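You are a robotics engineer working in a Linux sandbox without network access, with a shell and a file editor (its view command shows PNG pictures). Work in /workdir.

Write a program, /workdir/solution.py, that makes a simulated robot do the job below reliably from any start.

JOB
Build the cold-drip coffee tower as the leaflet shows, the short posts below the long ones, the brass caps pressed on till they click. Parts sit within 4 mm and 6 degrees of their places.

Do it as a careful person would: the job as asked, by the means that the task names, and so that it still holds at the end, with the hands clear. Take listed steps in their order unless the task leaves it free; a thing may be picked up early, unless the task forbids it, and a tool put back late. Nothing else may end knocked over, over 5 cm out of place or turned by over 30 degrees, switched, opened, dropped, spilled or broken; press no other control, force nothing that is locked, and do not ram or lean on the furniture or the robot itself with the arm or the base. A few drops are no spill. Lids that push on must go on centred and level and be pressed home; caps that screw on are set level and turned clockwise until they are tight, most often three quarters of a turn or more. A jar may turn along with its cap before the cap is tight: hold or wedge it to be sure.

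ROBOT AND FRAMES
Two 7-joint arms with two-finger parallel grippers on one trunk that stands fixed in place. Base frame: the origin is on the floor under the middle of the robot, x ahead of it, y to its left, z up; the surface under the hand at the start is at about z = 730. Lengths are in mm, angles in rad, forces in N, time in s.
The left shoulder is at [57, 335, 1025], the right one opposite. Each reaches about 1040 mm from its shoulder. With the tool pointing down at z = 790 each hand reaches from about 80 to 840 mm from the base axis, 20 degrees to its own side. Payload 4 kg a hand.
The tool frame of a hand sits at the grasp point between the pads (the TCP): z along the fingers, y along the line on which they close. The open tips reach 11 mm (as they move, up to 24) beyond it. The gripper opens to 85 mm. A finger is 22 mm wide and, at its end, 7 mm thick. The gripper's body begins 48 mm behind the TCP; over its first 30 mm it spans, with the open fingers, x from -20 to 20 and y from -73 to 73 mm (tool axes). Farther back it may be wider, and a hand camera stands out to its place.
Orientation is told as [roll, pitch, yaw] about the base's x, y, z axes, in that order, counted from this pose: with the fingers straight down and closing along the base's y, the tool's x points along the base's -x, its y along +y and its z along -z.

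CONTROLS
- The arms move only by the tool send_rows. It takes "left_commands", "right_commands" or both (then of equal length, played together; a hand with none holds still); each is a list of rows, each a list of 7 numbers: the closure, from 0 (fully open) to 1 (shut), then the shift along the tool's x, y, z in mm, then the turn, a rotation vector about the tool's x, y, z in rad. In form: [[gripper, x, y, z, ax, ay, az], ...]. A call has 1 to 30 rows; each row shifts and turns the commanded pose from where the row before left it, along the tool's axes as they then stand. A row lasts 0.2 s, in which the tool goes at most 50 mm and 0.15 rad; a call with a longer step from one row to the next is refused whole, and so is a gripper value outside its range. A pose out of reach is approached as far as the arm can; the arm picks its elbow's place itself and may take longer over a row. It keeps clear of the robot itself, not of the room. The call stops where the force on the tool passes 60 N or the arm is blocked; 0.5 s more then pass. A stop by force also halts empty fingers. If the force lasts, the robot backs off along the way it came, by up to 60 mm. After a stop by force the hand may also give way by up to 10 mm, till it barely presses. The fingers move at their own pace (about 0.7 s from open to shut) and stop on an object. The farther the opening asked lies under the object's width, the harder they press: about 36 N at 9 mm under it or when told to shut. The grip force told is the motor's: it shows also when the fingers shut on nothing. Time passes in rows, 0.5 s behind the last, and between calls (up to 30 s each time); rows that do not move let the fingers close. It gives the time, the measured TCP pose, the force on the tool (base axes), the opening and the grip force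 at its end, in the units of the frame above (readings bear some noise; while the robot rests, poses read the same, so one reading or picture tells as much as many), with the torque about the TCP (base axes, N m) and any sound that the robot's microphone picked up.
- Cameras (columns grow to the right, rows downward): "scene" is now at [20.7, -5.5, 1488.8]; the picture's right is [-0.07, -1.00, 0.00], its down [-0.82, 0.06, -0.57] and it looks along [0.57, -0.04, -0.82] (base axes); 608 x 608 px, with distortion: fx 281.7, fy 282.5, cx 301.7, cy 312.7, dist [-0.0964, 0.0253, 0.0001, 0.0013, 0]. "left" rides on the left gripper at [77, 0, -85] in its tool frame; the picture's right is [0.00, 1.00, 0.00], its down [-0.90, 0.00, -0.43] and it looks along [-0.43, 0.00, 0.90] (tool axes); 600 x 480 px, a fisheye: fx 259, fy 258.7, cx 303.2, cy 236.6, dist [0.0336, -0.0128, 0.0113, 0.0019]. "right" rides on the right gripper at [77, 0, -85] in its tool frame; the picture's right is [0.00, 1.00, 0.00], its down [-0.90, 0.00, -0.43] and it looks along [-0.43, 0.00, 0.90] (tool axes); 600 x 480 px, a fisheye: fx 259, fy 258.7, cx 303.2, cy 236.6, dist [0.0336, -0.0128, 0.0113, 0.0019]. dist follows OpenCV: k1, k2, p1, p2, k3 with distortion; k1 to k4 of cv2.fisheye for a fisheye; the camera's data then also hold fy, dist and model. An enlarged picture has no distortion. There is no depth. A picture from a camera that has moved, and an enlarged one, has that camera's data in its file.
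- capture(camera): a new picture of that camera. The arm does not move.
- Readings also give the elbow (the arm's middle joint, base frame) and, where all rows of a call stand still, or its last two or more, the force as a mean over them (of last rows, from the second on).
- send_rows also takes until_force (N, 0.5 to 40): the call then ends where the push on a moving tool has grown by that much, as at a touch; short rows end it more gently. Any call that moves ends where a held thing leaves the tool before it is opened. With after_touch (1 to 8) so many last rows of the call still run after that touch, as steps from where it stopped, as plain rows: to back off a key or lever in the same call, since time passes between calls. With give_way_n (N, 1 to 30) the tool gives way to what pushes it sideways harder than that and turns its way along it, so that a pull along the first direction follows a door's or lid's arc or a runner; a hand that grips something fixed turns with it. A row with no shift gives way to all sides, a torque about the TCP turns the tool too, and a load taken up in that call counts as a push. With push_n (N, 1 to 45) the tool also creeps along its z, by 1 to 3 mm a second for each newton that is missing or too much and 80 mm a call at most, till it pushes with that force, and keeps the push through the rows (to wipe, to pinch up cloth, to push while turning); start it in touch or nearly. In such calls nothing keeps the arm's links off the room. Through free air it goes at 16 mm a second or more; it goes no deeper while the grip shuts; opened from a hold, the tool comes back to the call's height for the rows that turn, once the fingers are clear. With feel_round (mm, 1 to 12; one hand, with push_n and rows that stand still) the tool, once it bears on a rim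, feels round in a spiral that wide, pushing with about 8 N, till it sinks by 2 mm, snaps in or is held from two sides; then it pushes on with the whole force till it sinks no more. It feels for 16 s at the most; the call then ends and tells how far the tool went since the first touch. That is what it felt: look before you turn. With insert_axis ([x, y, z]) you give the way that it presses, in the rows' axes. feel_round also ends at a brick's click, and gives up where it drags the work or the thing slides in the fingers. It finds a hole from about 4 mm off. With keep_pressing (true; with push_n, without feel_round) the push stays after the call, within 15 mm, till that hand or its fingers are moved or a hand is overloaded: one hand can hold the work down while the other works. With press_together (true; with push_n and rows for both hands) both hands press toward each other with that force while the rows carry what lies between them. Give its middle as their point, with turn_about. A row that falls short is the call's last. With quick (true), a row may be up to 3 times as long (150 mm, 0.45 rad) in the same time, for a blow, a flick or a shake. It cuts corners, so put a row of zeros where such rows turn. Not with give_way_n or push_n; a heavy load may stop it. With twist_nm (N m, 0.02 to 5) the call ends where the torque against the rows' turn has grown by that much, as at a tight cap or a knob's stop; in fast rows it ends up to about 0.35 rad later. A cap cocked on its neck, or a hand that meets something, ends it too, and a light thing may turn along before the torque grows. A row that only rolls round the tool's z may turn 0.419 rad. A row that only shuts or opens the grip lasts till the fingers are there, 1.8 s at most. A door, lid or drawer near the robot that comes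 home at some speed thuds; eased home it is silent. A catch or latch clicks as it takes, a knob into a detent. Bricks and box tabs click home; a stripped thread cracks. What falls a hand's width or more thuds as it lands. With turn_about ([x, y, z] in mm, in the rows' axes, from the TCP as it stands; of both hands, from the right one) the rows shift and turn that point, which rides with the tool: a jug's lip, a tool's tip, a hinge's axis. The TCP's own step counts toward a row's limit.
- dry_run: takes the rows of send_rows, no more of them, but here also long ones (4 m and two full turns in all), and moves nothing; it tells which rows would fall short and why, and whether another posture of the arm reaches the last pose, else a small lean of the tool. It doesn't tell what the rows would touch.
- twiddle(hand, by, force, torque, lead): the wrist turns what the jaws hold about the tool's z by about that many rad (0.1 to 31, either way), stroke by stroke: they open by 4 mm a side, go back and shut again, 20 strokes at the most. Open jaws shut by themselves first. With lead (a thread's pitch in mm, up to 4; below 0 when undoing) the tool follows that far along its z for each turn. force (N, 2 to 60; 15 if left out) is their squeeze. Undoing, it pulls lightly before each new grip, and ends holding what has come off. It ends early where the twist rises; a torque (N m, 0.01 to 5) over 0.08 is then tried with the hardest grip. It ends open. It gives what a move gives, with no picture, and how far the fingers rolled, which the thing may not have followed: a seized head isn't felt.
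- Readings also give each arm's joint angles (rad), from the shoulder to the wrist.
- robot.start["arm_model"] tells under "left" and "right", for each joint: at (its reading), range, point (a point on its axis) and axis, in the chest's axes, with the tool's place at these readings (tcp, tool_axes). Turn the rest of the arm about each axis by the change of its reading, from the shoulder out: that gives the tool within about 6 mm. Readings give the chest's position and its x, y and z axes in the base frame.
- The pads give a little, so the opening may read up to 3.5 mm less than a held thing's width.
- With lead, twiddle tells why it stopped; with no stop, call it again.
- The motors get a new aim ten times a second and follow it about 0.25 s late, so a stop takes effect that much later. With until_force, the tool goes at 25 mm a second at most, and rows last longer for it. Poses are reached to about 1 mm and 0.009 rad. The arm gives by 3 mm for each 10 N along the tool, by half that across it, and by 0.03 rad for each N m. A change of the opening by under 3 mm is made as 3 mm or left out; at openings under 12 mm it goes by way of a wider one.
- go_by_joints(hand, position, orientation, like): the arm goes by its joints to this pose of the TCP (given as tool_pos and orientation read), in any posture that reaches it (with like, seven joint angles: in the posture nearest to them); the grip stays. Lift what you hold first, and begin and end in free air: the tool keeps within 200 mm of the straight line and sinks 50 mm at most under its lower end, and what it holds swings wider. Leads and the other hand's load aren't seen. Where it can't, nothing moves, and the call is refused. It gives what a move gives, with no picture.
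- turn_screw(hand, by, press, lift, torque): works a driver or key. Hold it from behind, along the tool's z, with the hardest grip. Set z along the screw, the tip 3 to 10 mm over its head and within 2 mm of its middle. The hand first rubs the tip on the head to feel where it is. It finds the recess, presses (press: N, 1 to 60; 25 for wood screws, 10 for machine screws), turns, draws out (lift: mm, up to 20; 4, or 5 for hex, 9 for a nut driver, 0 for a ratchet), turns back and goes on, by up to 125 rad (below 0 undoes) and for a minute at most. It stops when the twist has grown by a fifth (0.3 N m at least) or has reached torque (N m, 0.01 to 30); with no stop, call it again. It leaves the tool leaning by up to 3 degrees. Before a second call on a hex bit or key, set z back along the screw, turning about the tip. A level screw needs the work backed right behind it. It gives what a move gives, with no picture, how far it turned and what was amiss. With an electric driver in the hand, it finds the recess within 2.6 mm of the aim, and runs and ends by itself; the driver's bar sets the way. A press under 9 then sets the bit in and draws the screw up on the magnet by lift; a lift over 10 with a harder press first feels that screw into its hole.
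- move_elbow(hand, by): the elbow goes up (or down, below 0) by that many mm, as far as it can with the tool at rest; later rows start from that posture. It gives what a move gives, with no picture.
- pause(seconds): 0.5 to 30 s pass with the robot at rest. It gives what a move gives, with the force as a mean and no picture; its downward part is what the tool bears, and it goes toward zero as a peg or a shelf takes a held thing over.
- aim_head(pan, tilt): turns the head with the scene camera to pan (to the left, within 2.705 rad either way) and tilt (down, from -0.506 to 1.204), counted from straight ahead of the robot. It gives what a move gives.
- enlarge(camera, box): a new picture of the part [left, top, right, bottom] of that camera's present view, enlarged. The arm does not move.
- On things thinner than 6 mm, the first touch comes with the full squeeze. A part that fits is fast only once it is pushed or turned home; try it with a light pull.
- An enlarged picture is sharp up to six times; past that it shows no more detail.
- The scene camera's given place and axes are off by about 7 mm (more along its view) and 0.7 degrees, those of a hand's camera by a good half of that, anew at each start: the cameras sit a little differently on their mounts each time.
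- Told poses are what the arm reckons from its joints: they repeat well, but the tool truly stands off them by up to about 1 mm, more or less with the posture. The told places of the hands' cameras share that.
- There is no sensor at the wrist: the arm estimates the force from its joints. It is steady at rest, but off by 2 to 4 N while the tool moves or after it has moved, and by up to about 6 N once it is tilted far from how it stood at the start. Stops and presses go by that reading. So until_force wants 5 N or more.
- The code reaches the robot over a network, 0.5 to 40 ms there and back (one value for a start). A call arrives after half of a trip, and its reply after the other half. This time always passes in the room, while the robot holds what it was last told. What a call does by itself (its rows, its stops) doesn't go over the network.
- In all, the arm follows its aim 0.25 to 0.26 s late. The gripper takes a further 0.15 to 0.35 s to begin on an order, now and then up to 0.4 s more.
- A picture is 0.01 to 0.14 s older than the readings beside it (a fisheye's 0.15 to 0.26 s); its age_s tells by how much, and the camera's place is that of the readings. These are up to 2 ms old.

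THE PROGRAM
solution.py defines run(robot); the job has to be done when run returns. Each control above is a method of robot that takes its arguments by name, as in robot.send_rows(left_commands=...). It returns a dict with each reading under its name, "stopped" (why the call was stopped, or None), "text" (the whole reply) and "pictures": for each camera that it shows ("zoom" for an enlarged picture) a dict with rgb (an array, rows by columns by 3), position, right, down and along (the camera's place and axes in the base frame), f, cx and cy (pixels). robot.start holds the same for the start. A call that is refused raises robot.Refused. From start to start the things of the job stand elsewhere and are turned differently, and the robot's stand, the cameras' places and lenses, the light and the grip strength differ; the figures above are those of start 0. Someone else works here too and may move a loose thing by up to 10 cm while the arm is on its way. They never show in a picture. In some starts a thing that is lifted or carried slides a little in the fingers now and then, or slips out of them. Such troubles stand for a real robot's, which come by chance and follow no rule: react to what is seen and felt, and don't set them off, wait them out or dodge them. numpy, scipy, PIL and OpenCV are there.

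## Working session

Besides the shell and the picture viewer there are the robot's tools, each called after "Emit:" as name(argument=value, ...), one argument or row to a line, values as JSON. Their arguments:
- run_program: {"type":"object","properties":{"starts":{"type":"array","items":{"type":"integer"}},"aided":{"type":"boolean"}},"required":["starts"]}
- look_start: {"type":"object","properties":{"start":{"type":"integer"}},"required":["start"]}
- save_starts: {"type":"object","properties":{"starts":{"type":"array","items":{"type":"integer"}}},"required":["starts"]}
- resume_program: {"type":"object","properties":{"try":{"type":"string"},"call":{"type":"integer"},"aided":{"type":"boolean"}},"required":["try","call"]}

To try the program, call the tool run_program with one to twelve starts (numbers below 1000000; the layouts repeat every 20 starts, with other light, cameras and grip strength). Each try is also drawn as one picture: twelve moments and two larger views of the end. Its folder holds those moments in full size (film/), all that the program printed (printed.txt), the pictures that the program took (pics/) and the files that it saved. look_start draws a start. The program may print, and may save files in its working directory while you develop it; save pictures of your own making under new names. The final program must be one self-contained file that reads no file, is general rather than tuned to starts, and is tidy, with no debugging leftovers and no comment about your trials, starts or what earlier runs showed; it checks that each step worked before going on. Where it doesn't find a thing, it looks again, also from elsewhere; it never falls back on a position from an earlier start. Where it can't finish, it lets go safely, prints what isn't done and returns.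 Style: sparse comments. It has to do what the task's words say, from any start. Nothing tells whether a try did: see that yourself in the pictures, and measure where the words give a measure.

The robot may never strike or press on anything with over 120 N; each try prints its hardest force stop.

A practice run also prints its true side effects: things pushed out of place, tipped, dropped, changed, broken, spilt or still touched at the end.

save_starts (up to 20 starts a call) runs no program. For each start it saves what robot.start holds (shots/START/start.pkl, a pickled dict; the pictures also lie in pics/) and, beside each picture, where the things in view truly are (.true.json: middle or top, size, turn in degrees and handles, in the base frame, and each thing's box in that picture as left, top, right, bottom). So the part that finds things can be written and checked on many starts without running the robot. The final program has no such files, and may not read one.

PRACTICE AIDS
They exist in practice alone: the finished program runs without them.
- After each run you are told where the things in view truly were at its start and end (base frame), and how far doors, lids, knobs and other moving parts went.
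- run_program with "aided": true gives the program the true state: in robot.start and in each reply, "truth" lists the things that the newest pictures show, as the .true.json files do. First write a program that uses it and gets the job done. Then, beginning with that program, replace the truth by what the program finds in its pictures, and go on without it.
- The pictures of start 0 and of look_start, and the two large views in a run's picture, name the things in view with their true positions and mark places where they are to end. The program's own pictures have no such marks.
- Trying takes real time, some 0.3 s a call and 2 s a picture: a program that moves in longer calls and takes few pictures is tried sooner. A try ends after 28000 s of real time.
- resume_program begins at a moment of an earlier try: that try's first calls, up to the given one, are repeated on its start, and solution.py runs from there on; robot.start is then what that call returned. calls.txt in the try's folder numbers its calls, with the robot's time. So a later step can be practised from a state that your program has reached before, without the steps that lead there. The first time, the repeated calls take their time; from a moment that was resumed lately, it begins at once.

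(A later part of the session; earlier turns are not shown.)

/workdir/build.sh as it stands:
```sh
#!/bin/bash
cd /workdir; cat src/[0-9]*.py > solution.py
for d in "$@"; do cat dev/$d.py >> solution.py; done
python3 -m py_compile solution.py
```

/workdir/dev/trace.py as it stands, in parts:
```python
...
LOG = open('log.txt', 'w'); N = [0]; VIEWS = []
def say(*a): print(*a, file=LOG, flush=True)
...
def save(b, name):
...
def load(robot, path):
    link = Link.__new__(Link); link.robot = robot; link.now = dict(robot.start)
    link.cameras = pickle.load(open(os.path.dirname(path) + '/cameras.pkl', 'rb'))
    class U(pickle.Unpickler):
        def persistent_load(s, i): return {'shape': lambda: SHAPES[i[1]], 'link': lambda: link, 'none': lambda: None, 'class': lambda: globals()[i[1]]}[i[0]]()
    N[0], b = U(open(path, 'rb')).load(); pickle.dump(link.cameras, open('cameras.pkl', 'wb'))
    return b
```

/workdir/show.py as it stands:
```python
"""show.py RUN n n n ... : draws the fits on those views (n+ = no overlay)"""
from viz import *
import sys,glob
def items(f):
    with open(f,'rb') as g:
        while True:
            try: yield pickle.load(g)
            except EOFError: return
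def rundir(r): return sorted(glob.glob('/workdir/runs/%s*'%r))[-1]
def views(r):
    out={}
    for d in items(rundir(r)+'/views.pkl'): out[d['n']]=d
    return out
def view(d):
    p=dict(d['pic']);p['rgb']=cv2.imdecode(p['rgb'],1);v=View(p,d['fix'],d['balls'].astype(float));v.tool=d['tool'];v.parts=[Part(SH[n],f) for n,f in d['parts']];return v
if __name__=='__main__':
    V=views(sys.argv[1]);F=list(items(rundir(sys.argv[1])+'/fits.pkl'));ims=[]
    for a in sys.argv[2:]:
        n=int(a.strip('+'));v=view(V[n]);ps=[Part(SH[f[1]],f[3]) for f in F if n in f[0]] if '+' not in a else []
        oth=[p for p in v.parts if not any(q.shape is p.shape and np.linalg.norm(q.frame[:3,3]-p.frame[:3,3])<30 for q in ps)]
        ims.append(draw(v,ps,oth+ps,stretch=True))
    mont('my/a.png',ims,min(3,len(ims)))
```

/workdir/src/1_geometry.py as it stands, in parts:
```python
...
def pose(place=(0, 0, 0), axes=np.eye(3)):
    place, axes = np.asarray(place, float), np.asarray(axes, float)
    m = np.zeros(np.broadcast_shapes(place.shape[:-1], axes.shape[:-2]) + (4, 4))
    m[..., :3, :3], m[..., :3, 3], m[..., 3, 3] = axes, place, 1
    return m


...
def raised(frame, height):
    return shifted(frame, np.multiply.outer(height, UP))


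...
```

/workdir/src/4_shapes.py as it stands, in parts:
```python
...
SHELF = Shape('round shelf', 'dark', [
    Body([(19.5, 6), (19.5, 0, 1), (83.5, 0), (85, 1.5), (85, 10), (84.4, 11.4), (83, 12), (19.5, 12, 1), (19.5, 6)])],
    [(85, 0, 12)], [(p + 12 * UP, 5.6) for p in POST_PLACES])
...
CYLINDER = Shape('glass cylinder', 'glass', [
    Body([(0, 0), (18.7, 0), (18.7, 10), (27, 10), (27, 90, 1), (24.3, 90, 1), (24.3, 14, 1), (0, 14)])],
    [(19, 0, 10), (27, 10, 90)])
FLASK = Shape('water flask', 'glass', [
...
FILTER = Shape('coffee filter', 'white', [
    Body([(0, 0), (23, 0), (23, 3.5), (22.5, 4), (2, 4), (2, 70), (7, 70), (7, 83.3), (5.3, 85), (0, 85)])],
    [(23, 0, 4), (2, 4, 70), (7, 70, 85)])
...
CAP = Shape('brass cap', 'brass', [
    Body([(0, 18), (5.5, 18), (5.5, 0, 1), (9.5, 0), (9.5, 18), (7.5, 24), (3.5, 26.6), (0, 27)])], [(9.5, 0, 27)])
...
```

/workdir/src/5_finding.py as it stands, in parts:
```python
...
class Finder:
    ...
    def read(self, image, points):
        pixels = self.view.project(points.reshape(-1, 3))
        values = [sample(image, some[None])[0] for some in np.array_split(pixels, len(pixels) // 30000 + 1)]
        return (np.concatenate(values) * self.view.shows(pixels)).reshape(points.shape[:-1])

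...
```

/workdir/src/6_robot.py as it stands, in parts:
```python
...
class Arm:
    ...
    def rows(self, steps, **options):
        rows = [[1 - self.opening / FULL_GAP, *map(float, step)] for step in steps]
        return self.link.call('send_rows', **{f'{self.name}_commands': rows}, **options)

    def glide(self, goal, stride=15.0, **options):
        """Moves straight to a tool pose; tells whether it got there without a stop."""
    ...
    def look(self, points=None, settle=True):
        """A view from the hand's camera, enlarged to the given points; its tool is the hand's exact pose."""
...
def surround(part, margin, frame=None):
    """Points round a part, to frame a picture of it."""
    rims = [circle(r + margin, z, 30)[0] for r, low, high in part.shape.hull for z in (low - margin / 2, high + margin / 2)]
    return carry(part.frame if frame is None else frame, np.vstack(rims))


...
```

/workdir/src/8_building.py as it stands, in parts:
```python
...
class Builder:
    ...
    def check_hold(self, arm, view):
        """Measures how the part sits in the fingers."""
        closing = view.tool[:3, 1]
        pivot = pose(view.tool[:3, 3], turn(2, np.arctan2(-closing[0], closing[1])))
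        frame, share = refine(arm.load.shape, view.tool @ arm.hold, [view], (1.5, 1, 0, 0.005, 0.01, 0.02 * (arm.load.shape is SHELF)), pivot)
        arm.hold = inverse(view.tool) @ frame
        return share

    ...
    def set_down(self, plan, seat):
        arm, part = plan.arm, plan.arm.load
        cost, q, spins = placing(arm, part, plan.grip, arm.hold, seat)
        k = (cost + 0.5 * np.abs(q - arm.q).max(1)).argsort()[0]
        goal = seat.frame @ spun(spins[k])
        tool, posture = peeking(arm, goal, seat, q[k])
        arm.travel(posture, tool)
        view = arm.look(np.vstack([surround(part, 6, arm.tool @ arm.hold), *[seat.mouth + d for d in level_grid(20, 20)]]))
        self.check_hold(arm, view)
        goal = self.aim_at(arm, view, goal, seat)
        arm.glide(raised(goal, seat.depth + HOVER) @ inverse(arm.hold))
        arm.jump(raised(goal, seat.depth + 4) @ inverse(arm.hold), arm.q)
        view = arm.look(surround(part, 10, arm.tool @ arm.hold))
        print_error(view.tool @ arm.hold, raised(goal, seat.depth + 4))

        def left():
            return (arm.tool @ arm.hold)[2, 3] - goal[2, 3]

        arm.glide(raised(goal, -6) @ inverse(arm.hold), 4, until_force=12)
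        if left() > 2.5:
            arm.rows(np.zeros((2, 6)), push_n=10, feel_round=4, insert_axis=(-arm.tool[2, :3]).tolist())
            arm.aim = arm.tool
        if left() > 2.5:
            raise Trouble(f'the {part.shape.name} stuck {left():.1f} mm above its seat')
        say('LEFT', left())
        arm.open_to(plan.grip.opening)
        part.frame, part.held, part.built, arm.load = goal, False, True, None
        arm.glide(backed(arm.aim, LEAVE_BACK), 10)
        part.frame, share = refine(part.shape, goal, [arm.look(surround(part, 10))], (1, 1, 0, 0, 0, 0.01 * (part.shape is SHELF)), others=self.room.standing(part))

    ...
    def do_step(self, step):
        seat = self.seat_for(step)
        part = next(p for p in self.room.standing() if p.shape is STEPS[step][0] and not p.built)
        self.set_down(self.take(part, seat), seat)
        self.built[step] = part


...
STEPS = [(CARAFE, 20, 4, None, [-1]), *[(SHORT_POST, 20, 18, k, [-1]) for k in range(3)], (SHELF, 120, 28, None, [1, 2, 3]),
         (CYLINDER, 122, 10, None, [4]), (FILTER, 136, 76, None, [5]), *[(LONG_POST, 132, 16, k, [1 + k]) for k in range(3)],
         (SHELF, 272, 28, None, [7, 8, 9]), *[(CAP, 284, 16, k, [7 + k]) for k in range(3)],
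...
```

```bash
cd /workdir
grep -E 'STATE|PLAN|LEFT|aim error|feel' runs/011_start0/log.txt | cut -c1-150 | tail -22; tail -12 runs/011_start0/log.txt | cut -c1-170
```

```text
    aim error [ 0.76 -0.17  0.04] [-0.2  -0.23  0.08]
LEFT -1.8646939622773289
STATE 6 call 222 real 434 {'go_by_joints': [25.0, 134.0], 'send_rows': [45.0, 138.0], 'pause': [35.0, 62.0], 'enlarge': [35.0, 31.0]}
PLAN coffee filter [ 631. -494.  730.] right cost 7.0 w14 lean 45 head -45 [ 0.11  0.58 -0.    2.1  -1.42 -0.59  0.67]
    aim error [ 0.46  0.14 -0.3 ] [-0.03  0.05 -0.19]
LEFT 1.1003941872855876
STATE 7 call 250 real 530 {'go_by_joints': [30.0, 164.0], 'send_rows': [54.0, 180.0], 'pause': [42.0, 74.0], 'enlarge': [42.0, 37.0]}
PLAN long post [546. 107. 744.] left cost 1.8 w20 lean 20 head -84 [-0.15  0.58 -0.52  1.55 -0.06  0.95  1.23]
    aim error [-0.5   0.01  0.03] [ 0.05  0.2  -0.  ]
LEFT -0.315209177194788
STATE 8 call 279 real 606 {'go_by_joints': [36.0, 187.0], 'send_rows': [63.0, 211.0], 'pause': [49.0, 86.0], 'enlarge': [49.0, 43.0]}
PLAN long post [541. 167. 744.] left cost 1.4 w20 lean 20 head -84 [ 0.06  0.49 -0.    1.61 -0.41  1.03  1.64]
    aim error [-1.13  0.15  0.39] [-0.01  0.11 -0.23]
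LEFT 0.014740097405251618
STATE 9 call 307 real 783 {'go_by_joints': [41.0, 246.0], 'send_rows': [72.0, 284.0], 'pause': [56.0, 119.0], 'enlarge': [56.0, 52.0]}
PLAN long post [535. 226. 744.] left cost 0.9 w20 lean 20 head -54 [-0.02  0.34 -0.    1.85 -0.41  0.79  1.25]
    aim error [ 0.36 -0.31  0.28] [ 0.11 -0.16  0.01]
LEFT -0.2672991104416269
STATE 10 call 335 real 934 {'go_by_joints': [46.0, 294.0], 'send_rows': [81.0, 347.0], 'pause': [63.0, 146.0], 'enlarge': [63.0, 61.0]}
PLAN round shelf [706. 170. 730.] left cost 3.7 w68 lean 12 head -60 [ 0.2   0.83 -0.    1.34 -0.21  0.84  0.99]
    aim error [ 0.22 -0.75 -0.53] [-0.09  0.09 -0.17]
LEFT 0.24646357514484407
  #352 t498 l joints at [ 675.8  109.6 1177.9] F [ 0.7 -0.1 -1.9] gap 68.4 g 35.4  
  #353 t500 l joints at [ 610.   -21.8 1071.4] F [-1.1  1.  -0.9] gap 68.4 g 35.8  
    fit [355] round shelf [ 660.02  -11.23 1052.19] moved [ 0.02 -0.03  0.01] rot [-0. -0.  0.] share 0.87
    fit [355] long post [608.69 -99.87 862.  ] moved [-0.08  0.43  0.  ] rot [0. 0. 0.] share 0.79
  #356 t502 l rows3 [27.8 26.4  5.9]  at [ 590.8  -55.7 1070.9] F [ 1.1  1.3 -1.2] gap 68.4 g 35.7  
  #357 t503 l joints at [ 591.4  -55.6 1054.6] F [ 0.   0.4 -1.5] gap 68.4 g 36.0  
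    aim error [ 0.22 -0.75 -0.53] [-0.09  0.09 -0.17]
  #360 t507 l rows10 [-7.8 -0.1 37.2] {'until_force': 12} at [ 591.2  -55.5 1021.5] F [1.2 0.2 5.5] gap 68.4 g 35.9  
LEFT 0.24646357514484407
  #361 t509 l rows1 [0. 0. 0.]  at [ 591.   -55.5 1021.5] F [ 1.5 -0.3 -1. ] gap 84.8 g 0.0  
  #362 t511 l rows6 [ -0.  -0. -60.]  at [ 587.8  -43.1 1074.4] F [ 0.8  0.  -1.2] gap 84.8 g 0.0  
    fit [364] round shelf [ 640.92  -44.77 1002.  ] moved [-0.01 -0.19  0.  ] rot [0.  0.  0.1] share 0.96
```

View /workdir/runs/011_start0/film.png

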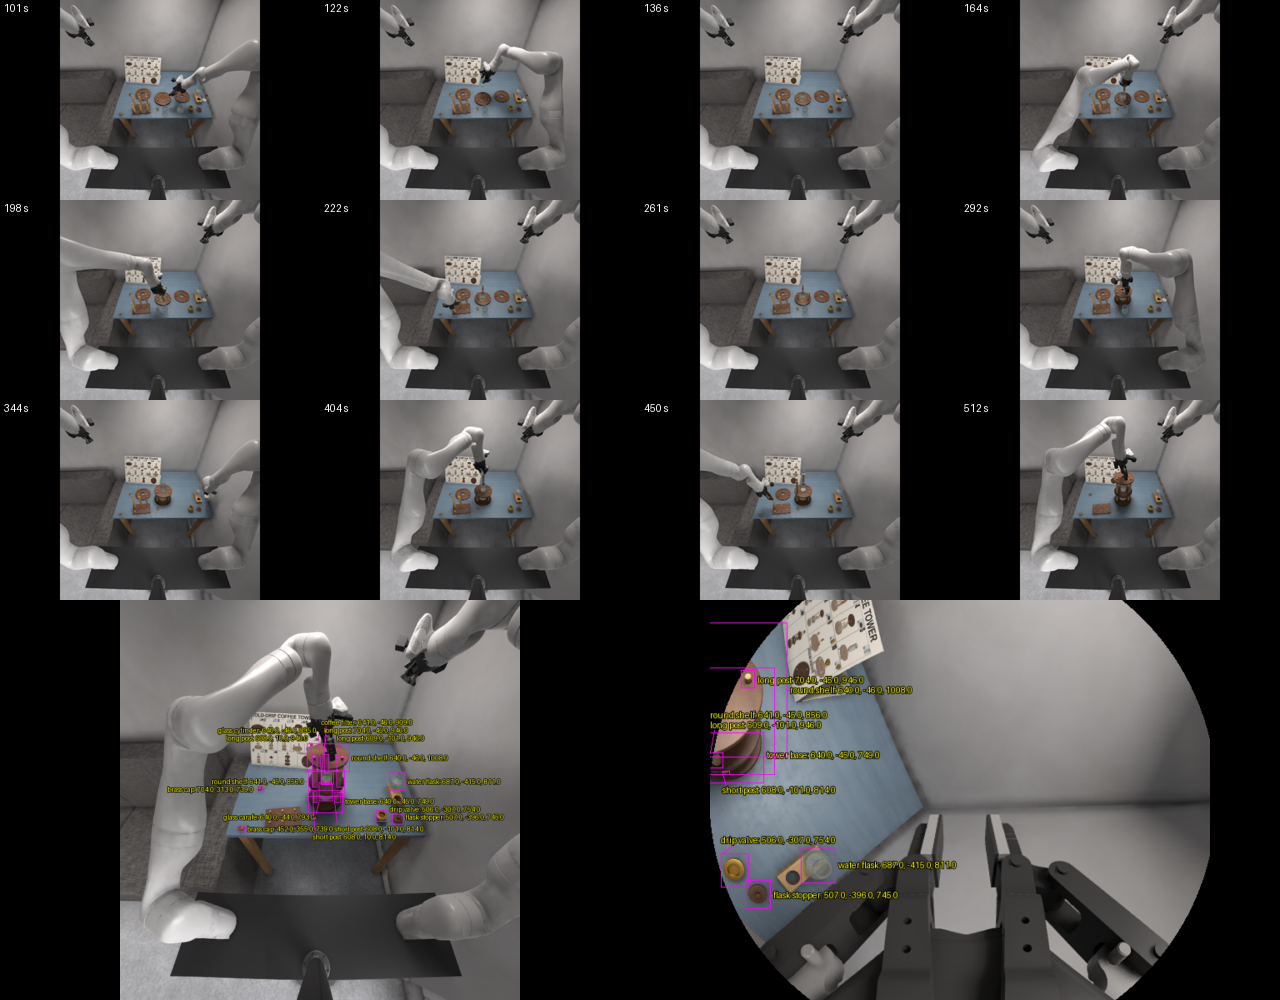

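```bash
cd /workdir; python3 - <<'E'
s=open('src/4_shapes.py').read()
s=s.replace("(18.7, 10), (27, 10), (27, 90, 1), (24.3, 90, 1), (24.3, 14, 1), (0, 14)","(18.7, 12), (27, 12), (27, 90, 1), (24.3, 90, 1), (24.3, 17, 1), (0, 17)").replace("[(19, 0, 10), (27, 10, 90)]","[(19, 0, 12), (27, 12, 90)]")
open('src/4_shapes.py','w').write(s)
s=open('src/8_building.py').read()
s=s.replace("(CYLINDER, 122, 10, None, [4]), (FILTER, 136, 76, None, [5])","(CYLINDER, 120, 12, None, [4]), (FILTER, 137, 73, None, [5])")
s=s.replace("""        if left() > 2.5:
            arm.rows(np.zeros""","""        if part.shape is CAP:
            for force in (20, 30, 40):
                say('CAP left', left(), self.link.now['text'][:700], [k for k in self.link.now])
                if 'click' in self.link.now['text']:
                    break
                arm.glide(raised(arm.aim, -left() - 14), 2, until_force=force)
            say('CAP left', left(), self.link.now['text'][:200])
            self.check_hold(arm, arm.look(surround(part, 10, arm.tool @ arm.hold)))
        elif left() > 2.5:
            arm.rows(np.zeros""")
s=s.replace("""        if left() > 2.5:
            raise Trouble""","""        if left() > 6:
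            raise Trouble""")
open('src/8_building.py','w').write(s)
E
cat > dev/top.py <<'E'
def run(robot):
    try:
        b = load(robot, '/workdir/runs/011_start0/state_10.pkl'); N[0] = 364
        p = [p for p in b.room.parts if p.shape is SHELF and not p.built][0]
        p.frame, p.built, b.built[10] = pose([640.92, -44.77, 1002.], b.room.base.frame[:3, :3]), True, p
        b.built[5].frame[2, 3] = 850
        for a in b.arms: a.aim, a.opening = a.tool, a.gap
        for step in range(11, 17):
            save(b, step); b.do_step(step)
        save(b, 17)
    except Exception: traceback.print_exc(file=sys.stdout); traceback.print_exc(file=LOG); LOG.flush()
E
./build.sh trace top; tail -1 runs/011_start0/calls.txt; (for i in $(seq 1 12); do sleep 60; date; top -bn1 | head -12 | tail -6; done > my/top.txt 2>&1 &)
```

```text
364 511.7 s enlarge
```

Emit:
resume_program(
  try="runs/011_start0",
  call=364,
)

```text
start 0: the program ran to its end; ended at 702 s after 127 calls; force stops 0; side effects: drip valve is still touched; picture: runs/012_start0/film.png
truly, at the start (base frame, mm): tower base middle [640.0, -45.0, 749.0], turned -90.0 degrees; glass carafe middle [494.0, -209.0, 773.0], turned -103.0 degrees; short post middle [478.0, 220.0, 808.0], turned -84.0 degrees; short post middle [484.0, 160.0, 808.0], turned -84.0 degrees; short post middle [491.0, 100.0, 808.0], turned -84.0 degrees; round shelf middle [705.0, 170.0, 736.0], turned -75.0 degrees; long post middle [537.0, 226.0, 828.0], turned -84.0 degrees; long post middle [544.0, 166.0, 828.0], turned -84.0 degrees; long post middle [551.0, 107.0, 828.0], turned -84.0 degrees; round shelf middle [678.0, -253.0, 736.0], turned -112.0 degrees; glass cylinder middle [480.0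, -60.0, 775.0], turned 80.0 degrees; coffee filter middle [631.0, -492.0, 772.0], turned -9.0 degrees; drip valve middle [506.0, -307.0, 754.0], turned -166.0 degrees; water flask middle [687.0, -415.0, 811.0], turned -90.0 degrees; flask stopper middle [507.0, -396.0, 745.0], turned 8.0 degrees; brass cap middle [704.0, 313.0, 739.0], turned 169.0 degrees
truly, at the end (base frame, mm): tower base middle [624.0, -25.0, 749.0], turned -83.0 degrees; glass carafe middle [625.0, -23.0, 795.0], turned -125.0 degrees; short post middle [599.0, -84.0, 814.0], turned 131.0 degrees; short post middle [586.0, 26.0, 814.0], turned -175.0 degrees; round shelf middle [624.0, -25.0, 1008.0], turned -83.0 degrees; long post middle [599.0, -84.0, 946.0], turned -131.0 degrees; long post middle [586.0, 26.0, 946.0], turned -113.0 degrees; long post middle [688.0, -17.0, 946.0], turned 48.0 degrees; round shelf middle [624.0, -25.0, 856.0], turned -83.0 degrees; glass cylinder middle [624.0, -25.0, 895.0], turned 89.0 degrees; coffee filter middle [623.0, -25.0, 909.0], turned 105.0 degrees; drip valve middle [641.0, -44.0, 1038.0], turned 117.0 degrees; water flask middle [687.0, -415.0, 811.0], turned -90.0 degrees; flask stopper middle [507.0, -396.0, 745.0], turned 8.0 degrees; brass cap middle [590.0, 90.0, 744.0], turned 57.0 degrees; brass cap middle [524.0, -62.0, 739.0], turned -147.0 degrees
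Traceback (most recent call last):
  File "solution.py", line 1488, in run
    save(b, step); b.do_step(step)
                   ~~~~~~~~~^^^^^^
  File "solution.py", line 1407, in do_step
    self.set_down(self.take(part, seat), seat)
    ~~~~~~~~~~~~~^^^^^^^^^^^^^^^^^^^^^^^^^^^^^
  File "solution.py", line 1383, in set_down
    raise Trouble(f'the {part.shape.name} stuck {left():.1f} mm above its seat')
<run_path>.Trouble: the drip valve stuck 31.1 mm above its seat
```

```bash
cd /workdir; head -16 my/top.txt | cut -c1-90; grep -v ' joints at' runs/012_start0/log.txt | cut -c1-260 | head -70
```

```text
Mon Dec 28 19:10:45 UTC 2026
  PID USER      PR  NI    VIRT    RES    SHR S  %CPU  %MEM     TIME+ COMMAND
    1 root      10 -10   65072  12996  10036 S   0.0   0.3   0:15.29 process_a+
    2 root      20   0       0      0      0 S   0.0   0.0   0:00.00 kthreadd
    3 root      20   0       0      0      0 S   0.0   0.0   0:00.00 pool_work+
    4 root       0 -20       0      0      0 I   0.0   0.0   0:00.00 kworker/R+
    5 root       0 -20       0      0      0 I   0.0   0.0   0:00.00 kworker/R+
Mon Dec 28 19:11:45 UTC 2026
  PID USER      PR  NI    VIRT    RES    SHR S  %CPU  %MEM     TIME+ COMMAND
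    1 root      10 -10   65068  12992  10036 S   0.0   0.3   0:15.42 process_a+
    2 root      20   0       0      0      0 S   0.0   0.0   0:00.00 kthreadd
    3 root      20   0       0      0      0 S   0.0   0.0   0:00.00 pool_work+
    4 root       0 -20       0      0      0 I   0.0   0.0   0:00.00 kworker/R+
    5 root       0 -20       0      0      0 I   0.0   0.0   0:00.00 kworker/R+
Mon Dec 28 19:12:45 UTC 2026
  PID USER      PR  NI    VIRT    RES    SHR S  %CPU  %MEM     TIME+ COMMAND
STATE 11 call 364 real 736 {}
PLAN brass cap [712. 314. 740.] left cost 9.7 w19 lean 70 head 0 [-0.24  0.76 -0.43  1.63  0.64  0.53  2.59]
  #367 t521 l rows1 [0. 0. 0.]  at [663.  313.5 833.2] F [1.8 0.  0.2] gap 31.2 g 0.0  
    fit [369] brass cap [712.5 311.4 739.5] moved [ 0.68 -0.45  0.  ] rot [-0.   0.  -1.7] share 0.70
  #370 t524 l rows4 [-0.7  4.5 55.3]  at [682.5 317.  780.8] F [-0.6 -0.3  1.7] gap 31.2 g 0.1  
    fit [372] brass cap [710.38 311.65 739.5 ] moved [-0.62  0.26  0.  ] rot [ 0.  -0.  -0.3] share 0.87
  #373 t526 l rows5 [ 2.  -0.  24.3] {'until_force': 8} at [689.5 315.5 758. ] F [0.  0.2 0.9] gap 31.2 g 0.1  
  #374 t528 l rows1 [0. 0. 0.]  at [689.5 315.4 758.1] F [0.  0.2 1. ] gap 18.8 g 35.7  
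    fit [376] brass cap [711.45 311.37 738.79] moved [ 1.07 -0.29 -0.71] rot [ 0.4  1.8 -0. ] share 0.84
  #377 t531 l rows8 [-20.5  -0.  -56.4]  at [690.3 315.7 817.5] F [ 1.1 -0.2 -1.5] gap 18.8 g 35.8  
    fit [379] brass cap [712.83 310.85 797.7 ] moved [ 0.52 -0.11 -0.41] rot [ 0.2  1.  -0. ] share 0.89
    fit [383] brass cap [ 704.01  -52.36 1052.  ] moved [-0.02  0.07  0.05] rot [-0.2 -0.1  0. ] share 0.87
    fit [383] long post [704.26 -42.89 862.  ] moved [0.44 0.28 0.  ] rot [ 0.  0. -0.] share 0.91
  #384 t542 l rows1 [-3.9  0.2 -9.4]  at [ 703.9  -25.6 1077.6] F [ 1.3 -0.3  0.4] gap 18.8 g 35.7  
    aim error [-0.44  0.39  0.02] [ 0.2  -0.08  0.04]
  #388 t546 l rows7 [-24.   -0.1  10.1] {'until_force': 12} at [ 704.6  -25.6 1059.3] F [1.8 0.  2.7] gap 18.8 g 35.1 the force on the tool changed by as much as w 
CAP left 20.317738873044846 clock: 545.5
left_tool_pos: [704.6, -25.6, 1059.3]
left_orientation: [-0.016, 1.183, 1.551]
left_ft_force: [1.8, 0.0, 2.7]
left_wrist_torque: [0.04, -0.03, -0.01]
left_finger_gap: 18.8
left_grasp_force: 35.1
left_joint angles: [0.08, 0.972, -0.068, 0.88, -1.168, 1.349, 1.792]
left_elbow: [407.0, 308.1, 1261.9]
right_tool_pos: [713.7, -296.4, 1305.5]
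right_orientation: [0.96, 0.312, -1.729]
right_ft_force: [0.8, 0.4, -2.8]
right_wrist_torque: [0.02, -0.18, 0.01]
right_finger_gap: 25.6
right_grasp_force: 0.1
right_joint angles: [0.077, 0.197, 0.038, 1.255, -0.028, 0.696, 1.218]
right_elbow: [142.8, -328.9, 1437.0]
left joints allow a turn about the tool's z of: [1.396, -4.887]
chest position:  ['stopped', 'text', 'clock', 'left_tool_pos', 'left_orientation', 'left_ft_force', 'left_wrist_torque', 'left_finger_gap', 'left_grasp_force', 'left_joint angles', 'left_elbow', 'right_tool_pos', 'right_orientation', 'right_ft_force', 'right_w
  #389 t548 l rows18 [-31.8   0.2  13. ] {'until_force': 20} at [ 704.6  -26.2 1056.9] F [2.  0.6 3.7] gap 18.8 g 36.0 the force on the tool changed by as much as w 
CAP left 18.217646190518508 clock: 548.4
left_tool_pos: [704.6, -26.2, 1056.9]
left_orientation: [-0.035, 1.199, 1.529]
left_ft_force: [2.0, 0.6, 3.7]
left_wrist_torque: [0.3, 0.05, -0.15]
left_finger_gap: 18.8
left_grasp_force: 36.0
left_joint angles: [0.072, 0.979, -0.086, 0.888, -1.173, 1.342, 1.817]
left_elbow: [409.0, 311.1, 1260.0]
right_tool_pos: [713.7, -296.3, 1305.5]
right_orientation: [0.96, 0.312, -1.729]
right_ft_force: [0.4, 0.5, -2.7]
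right_wrist_torque: [-0.02, -0.21, 0.02]
right_finger_gap: 25.6
right_grasp_force: 0.0
right_joint angles: [0.077, 0.197, 0.038, 1.255, -0.028, 0.696, 1.218]
right_elbow: [142.8, -328.9, 1437.0]
left joints allow a turn about the tool's z of: [1.222, -4.887]
chest position: ['stopped', 'text', 'clock', 'left_tool_pos', 'left_orientation', 'left_ft_force', 'left_wrist_torque', 'left_finger_gap', 'left_grasp_force', 'left_joint angles', 'left_elbow', 'right_tool_pos', 'right_orientation', 'right_ft_force', 'right_wr
  #390 t552 l rows17 [-30.    0.4  11.7] {'until_force': 30} at [ 705.   -27.5 1044.8] F [ 2.1  1.5 23.9] gap 18.4 g 36.1  
CAP left 6.64742091071696 clock: 552.3
left_tool_pos: [705.0, -27.5, 1044.8]
left_orientation: [-0.096, 1.225, 1.471]
left_ft_force: [2.1, 1.5, 23.9]
left_wrist_torque: [-0.09, 0.1, -0.12]
left_finger_gap: 18.4
left_grasp_force: 36.1
left_joint angles: [0.058, 0.997, -0.108, 0.922, -1.192, 1.319, 1.887]
left_elbow: [413.1, 314.8, 1254.0]
right_tool_pos: [713.2, -295.9, 1305.8]
right_orientation: [0.96, 0.312, -1.729]
right_ft_force: [0.4, 0.8, -2.6]
right_wrist_torque: [-0.05, -0.2, -0.06]
right_finger_gap: 25.6
```

```bash
cd /workdir
grep -E '^(  #|    fit|PLAN|STATE|LEFT|    aim)' runs/012_start0/log.txt | grep -v ' joints at' | sed -n '18,75p' | cut -c1-150; python3 show.py 012 369 372 376 383 387+ 392
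```

```text
  #390 t552 l rows17 [-30.    0.4  11.7] {'until_force': 30} at [ 705.   -27.5 1044.8] F [ 2.1  1.5 23.9] gap 18.4 g 36.1  
  #391 t555 l rows11 [-19.2   0.3   7.5] {'until_force': 40} at [ 705.5  -27.8 1031.9] F [ 1.5  3.2 32.1] gap 18.4 g 35.9  
    fit [393] brass cap [ 706.24  -47.14 1007.69] moved [ 0.51 -0.56 -0.02] rot [ 0.1 -0.1 -0. ] share 0.59
LEFT -6.0491735349768305
  #394 t558 l rows1 [0. 0. 0.]  at [ 706.2  -27.  1032.2] F [1.8 0.8 0.9] gap 30.8 g 0.0  
  #395 t560 l rows7 [  0.   0. -60.]  at [ 705.1   27.1 1031.3] F [ 3.3 -3.4  7.5] gap 31.2 g 0.0  
    fit [397] brass cap [ 703.81  -43.13 1014.  ] moved [-0.46 -0.23  0.  ] rot [ 0.  0. -0.] share 0.39
STATE 12 call 397 real 911 {'go_by_joints': [5.0, 31.0], 'send_rows': [12.0, 107.0], 'pause': [8.0, 26.0], 'enlarge': [8.0, 7.0]}
PLAN brass cap [444. 367. 740.] left cost 9.2 w19 lean 70 head 108 [0.25 0.62 0.   1.83 0.37 0.92 0.75]
  #400 t569 l rows1 [0. 0. 0.]  at [459.7 320.1 832.6] F [ 1.2  0.2 -0.2] gap 30.8 g 0.2  
    fit [402] brass cap [446.35 367.64 739.5 ] moved [1.02 0.13 0.  ] rot [ 0.  -0.  -3.4] share 0.95
  #403 t571 l rows4 [-0.1 -5.9 55. ]  at [458.4 339.9 781.1] F [ 0.1 -2.3  0.2] gap 30.8 g 0.0  
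    fit [405] brass cap [446.47 367.76 739.5 ] moved [0.12 0.12 0.  ] rot [0.  0.  0.4] share 0.92
  #406 t574 l rows5 [-0.1 -0.3 25. ] {'until_force': 8} at [455.3 347.6 758. ] F [ 0.8 -1.  -0.7] gap 30.8 g 0.0  
  #407 t575 l rows1 [0. 0. 0.]  at [456.  347.7 758. ] F [-0.1 -0.7 -1.2] gap 18.8 g 35.2  
    fit [409] brass cap [447.02 368.27 739.32] moved [ 0.55  0.51 -0.18] rot [-0.4 -0.2 -0. ] share 0.98
  #410 t578 l rows8 [-20.5  -0.  -56.4]  at [456.  348.1 817.9] F [ 0.4 -0.8 -2.9] gap 18.8 g 35.4  
    fit [412] brass cap [446.67 369.07 798.36] moved [-0.09  0.21 -0.09] rot [-0.2 -0.1  0. ] share 0.97
    fit [416] brass cap [ 608.98    3.27 1052.14] moved [ 0.01 -0.06  0.01] rot [-0.  0. -0.] share 0.93
    fit [416] long post [608.96  12.34 862.  ] moved [-0.57 -1.77  0.  ] rot [0. 0. 0.] share 0.80
  #417 t588 l rows1 [-3.3  2.3 -8.8]  at [ 613.3   29.5 1075.3] F [ 1.3 -0.3 -0.7] gap 18.8 g 36.2  
    aim error [-0.56  0.4  -0.03] [-0.11  0.09  0.13]
  #421 t592 l rows7 [-24.3   0.    9.2] {'until_force': 12} at [ 613.6   29.3 1037.5] F [1.5 0.5 8.9] gap 18.8 g 35.6  
  #422 t594 l rows8 [-13.5   0.    5.1] {'until_force': 20} at [ 613.1   28.7 1031.5] F [ 1.3  1.5 21. ] gap 18.8 g 35.7  ['heard: snap']
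  #423 t595 l rows5 [-8.   0.   3.1] {'until_force': 30} at [ 613.2   28.7 1031.2] F [ 0.6  2.6 32.5] gap 18.8 g 35.5  
  #424 t597 l rows5 [-7.8  0.   3. ] {'until_force': 40} at [ 613.    28.5 1031.1] F [ 0.3  4.3 44.9] gap 18.8 g 36.1  
    fit [426] brass cap [ 607.61    8.92 1008.19] moved [-0.58 -2.05 -0.  ] rot [0.  0.1 0. ] share 0.72
LEFT -5.49352969143365
  #427 t600 l rows1 [0. 0. 0.]  at [ 613.5   28.3 1031.5] F [1.4 1.  0. ] gap 30.8 g 0.0  ['heard: pop']
  #428 t602 l rows7 [  0.  -0. -60.]  at [ 628.1   82.5 1027. ] F [ 1.8 -2.3  8.5] gap 30.8 g 0.0  ['heard: snap']
    fit [430] brass cap [ 608.88   12.22 1014.  ] moved [-0.07 -0.12  0.  ] rot [0. 0. 0.] share 0.29
STATE 13 call 430 real 1067 {'go_by_joints': [10.0, 66.0], 'send_rows': [24.0, 195.0], 'pause': [16.0, 49.0], 'enlarge': [16.0, 14.0]}
PLAN brass cap [521.  13. 740.] right cost 9.9 w19 lean 70 head 17 [ 0.42  0.66 -0.49  1.87  0.97  0.55  1.87]
  #435 t615 r rows1 [0. 0. 0.]  at [474.4  -1.9 833.4] F [ 0.   0.8 -0.7] gap 31.6 g 0.0  
    fit [437] brass cap [524.88  10.97 739.5 ] moved [ 0.54 -0.7   0.  ] rot [ 0.   0.  -5.2] share 0.98
  #438 t617 r rows4 [-2.6  0.3 56. ]  at [495.5   4.9 780.8] F [-0.6  0.8 -0.4] gap 31.6 g 0.1  
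    fit [440] brass cap [525.51  11.38 739.5 ] moved [0.63 0.4  0.  ] rot [-0.   0.  -0.4] share 0.95
  #441 t620 r rows5 [-0.7  0.4 25.2] {'until_force': 8} at [504.4   7.4 758.1] F [-0.3  0.7 -1.4] gap 31.6 g 0.0  
  #442 t621 r rows1 [0. 0. 0.]  at [504.1   7.  757.8] F [-0.1  0.8 -1.2] gap 18.8 g 35.9  
    fit [444] brass cap [525.55  11.31 739.72] moved [ 0.03 -0.07  0.22] rot [ 0.1 -0.6  0. ] share 0.99
  #445 t624 r rows8 [-20.5  -0.  -56.4]  at [504.5   6.8 817.8] F [-0.1  0.5 -1.2] gap 18.8 g 35.8  
    fit [447] brass cap [525.87  11.17 800.03] moved [0.01 0.05 0.06] rot [ 0.  -0.2  0. ] share 0.97
    fit [452] brass cap [ 613.11  -91.99 1051.54] moved [-0.    0.07  0.04] rot [ 0.1 -0.   0. ] share 1.00
    fit [452] long post [602.95 -97.92 862.  ] moved [-1.82  1.37  0.  ] rot [0. 0. 0.] share 0.90
  #453 t638 r rows1 [-3.3 -5.4 -9.3]  at [ 593.2 -113.8 1073.2] F [ 0.4  2.5 -3.1] gap 18.8 g 35.7  
    aim error [ 0.31 -0.23 -0.41] [-0.12 -0.3  -0.06]
  #457 t642 r rows7 [-24.5   0.1   8.6] {'until_force': 12} at [ 593.5 -113.3 1035.2] F [1.1 2.7 8.7] gap 18.8 g 35.9  
  #458 t644 r rows8 [-13.8   0.1   4.8] {'until_force': 20} at [ 593.6 -112.7 1031.5] F [ 0.2  2.4 22.7] gap 18.8 g 35.9  ['heard: snap']
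  #459 t646 r rows6 [-10.6   0.1   3.7] {'until_force': 30} at [ 593.6 -112.9 1030.9] F [-1.3  0.  39. ] gap 18.8 g 35.3  
  #460 t647 r rows6 [-10.4   0.    3.6] {'until_force': 40} at [ 593.5 -111.6 1030.3] F [-1.2 -2.6 47.7] gap 18.8 g 35.8  
    fit [462] brass cap [ 604.54  -93.2  1010.46] moved [0.39 1.02 0.03] rot [ 0.  -0.1  0. ] share 0.76
LEFT -3.0054261662545514
  #463 t650 r rows1 [0. 0. 0.]  at [ 593.7 -109.3 1029. ] F [ 1.9  3.2 44.8] gap 40.4 g 0.1  
  #464 t652 r rows6 [  0.   0. -60.]  at [ 566.  -161.4 1027.6] F [ 0.3  3.2 23. ] gap 30.8 g 0.0  
    fit [466] brass cap [ 604.38  -94.67 1014.  ] moved [1.43 3.25 0.  ] rot [0. 0. 0.] share 0.45
STATE 14 call 466 real 1239 {'go_by_joints': [18.0, 117.0], 'send_rows': [36.0, 282.0], 'pause': [24.0, 73.0], 'enlarge': [24.0, 21.0]}
PLAN drip valve [ 504. -306.  730.] right cost 1.1 w52 lean 25 head 135 [-0.17  0.83 -0.    1.32 -0.25  1.36  2.63]
  #469 t661 r rows1 [0. 0. 0.]  at [ 531.7 -334.4  857.4] F [ 0.6  2.  -0.1] gap 64.0 g 0.1  Traceback (most recent call last):
  File "/workdir/show.py", line 19, in <module>
    n=int(a.strip('+'));v=view(V[n]);ps=[Part(SH[f[1]],f[3]) for f in F if n in f[0]] if '+' not in a else []
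                               ~^^^
KeyError: 392
```

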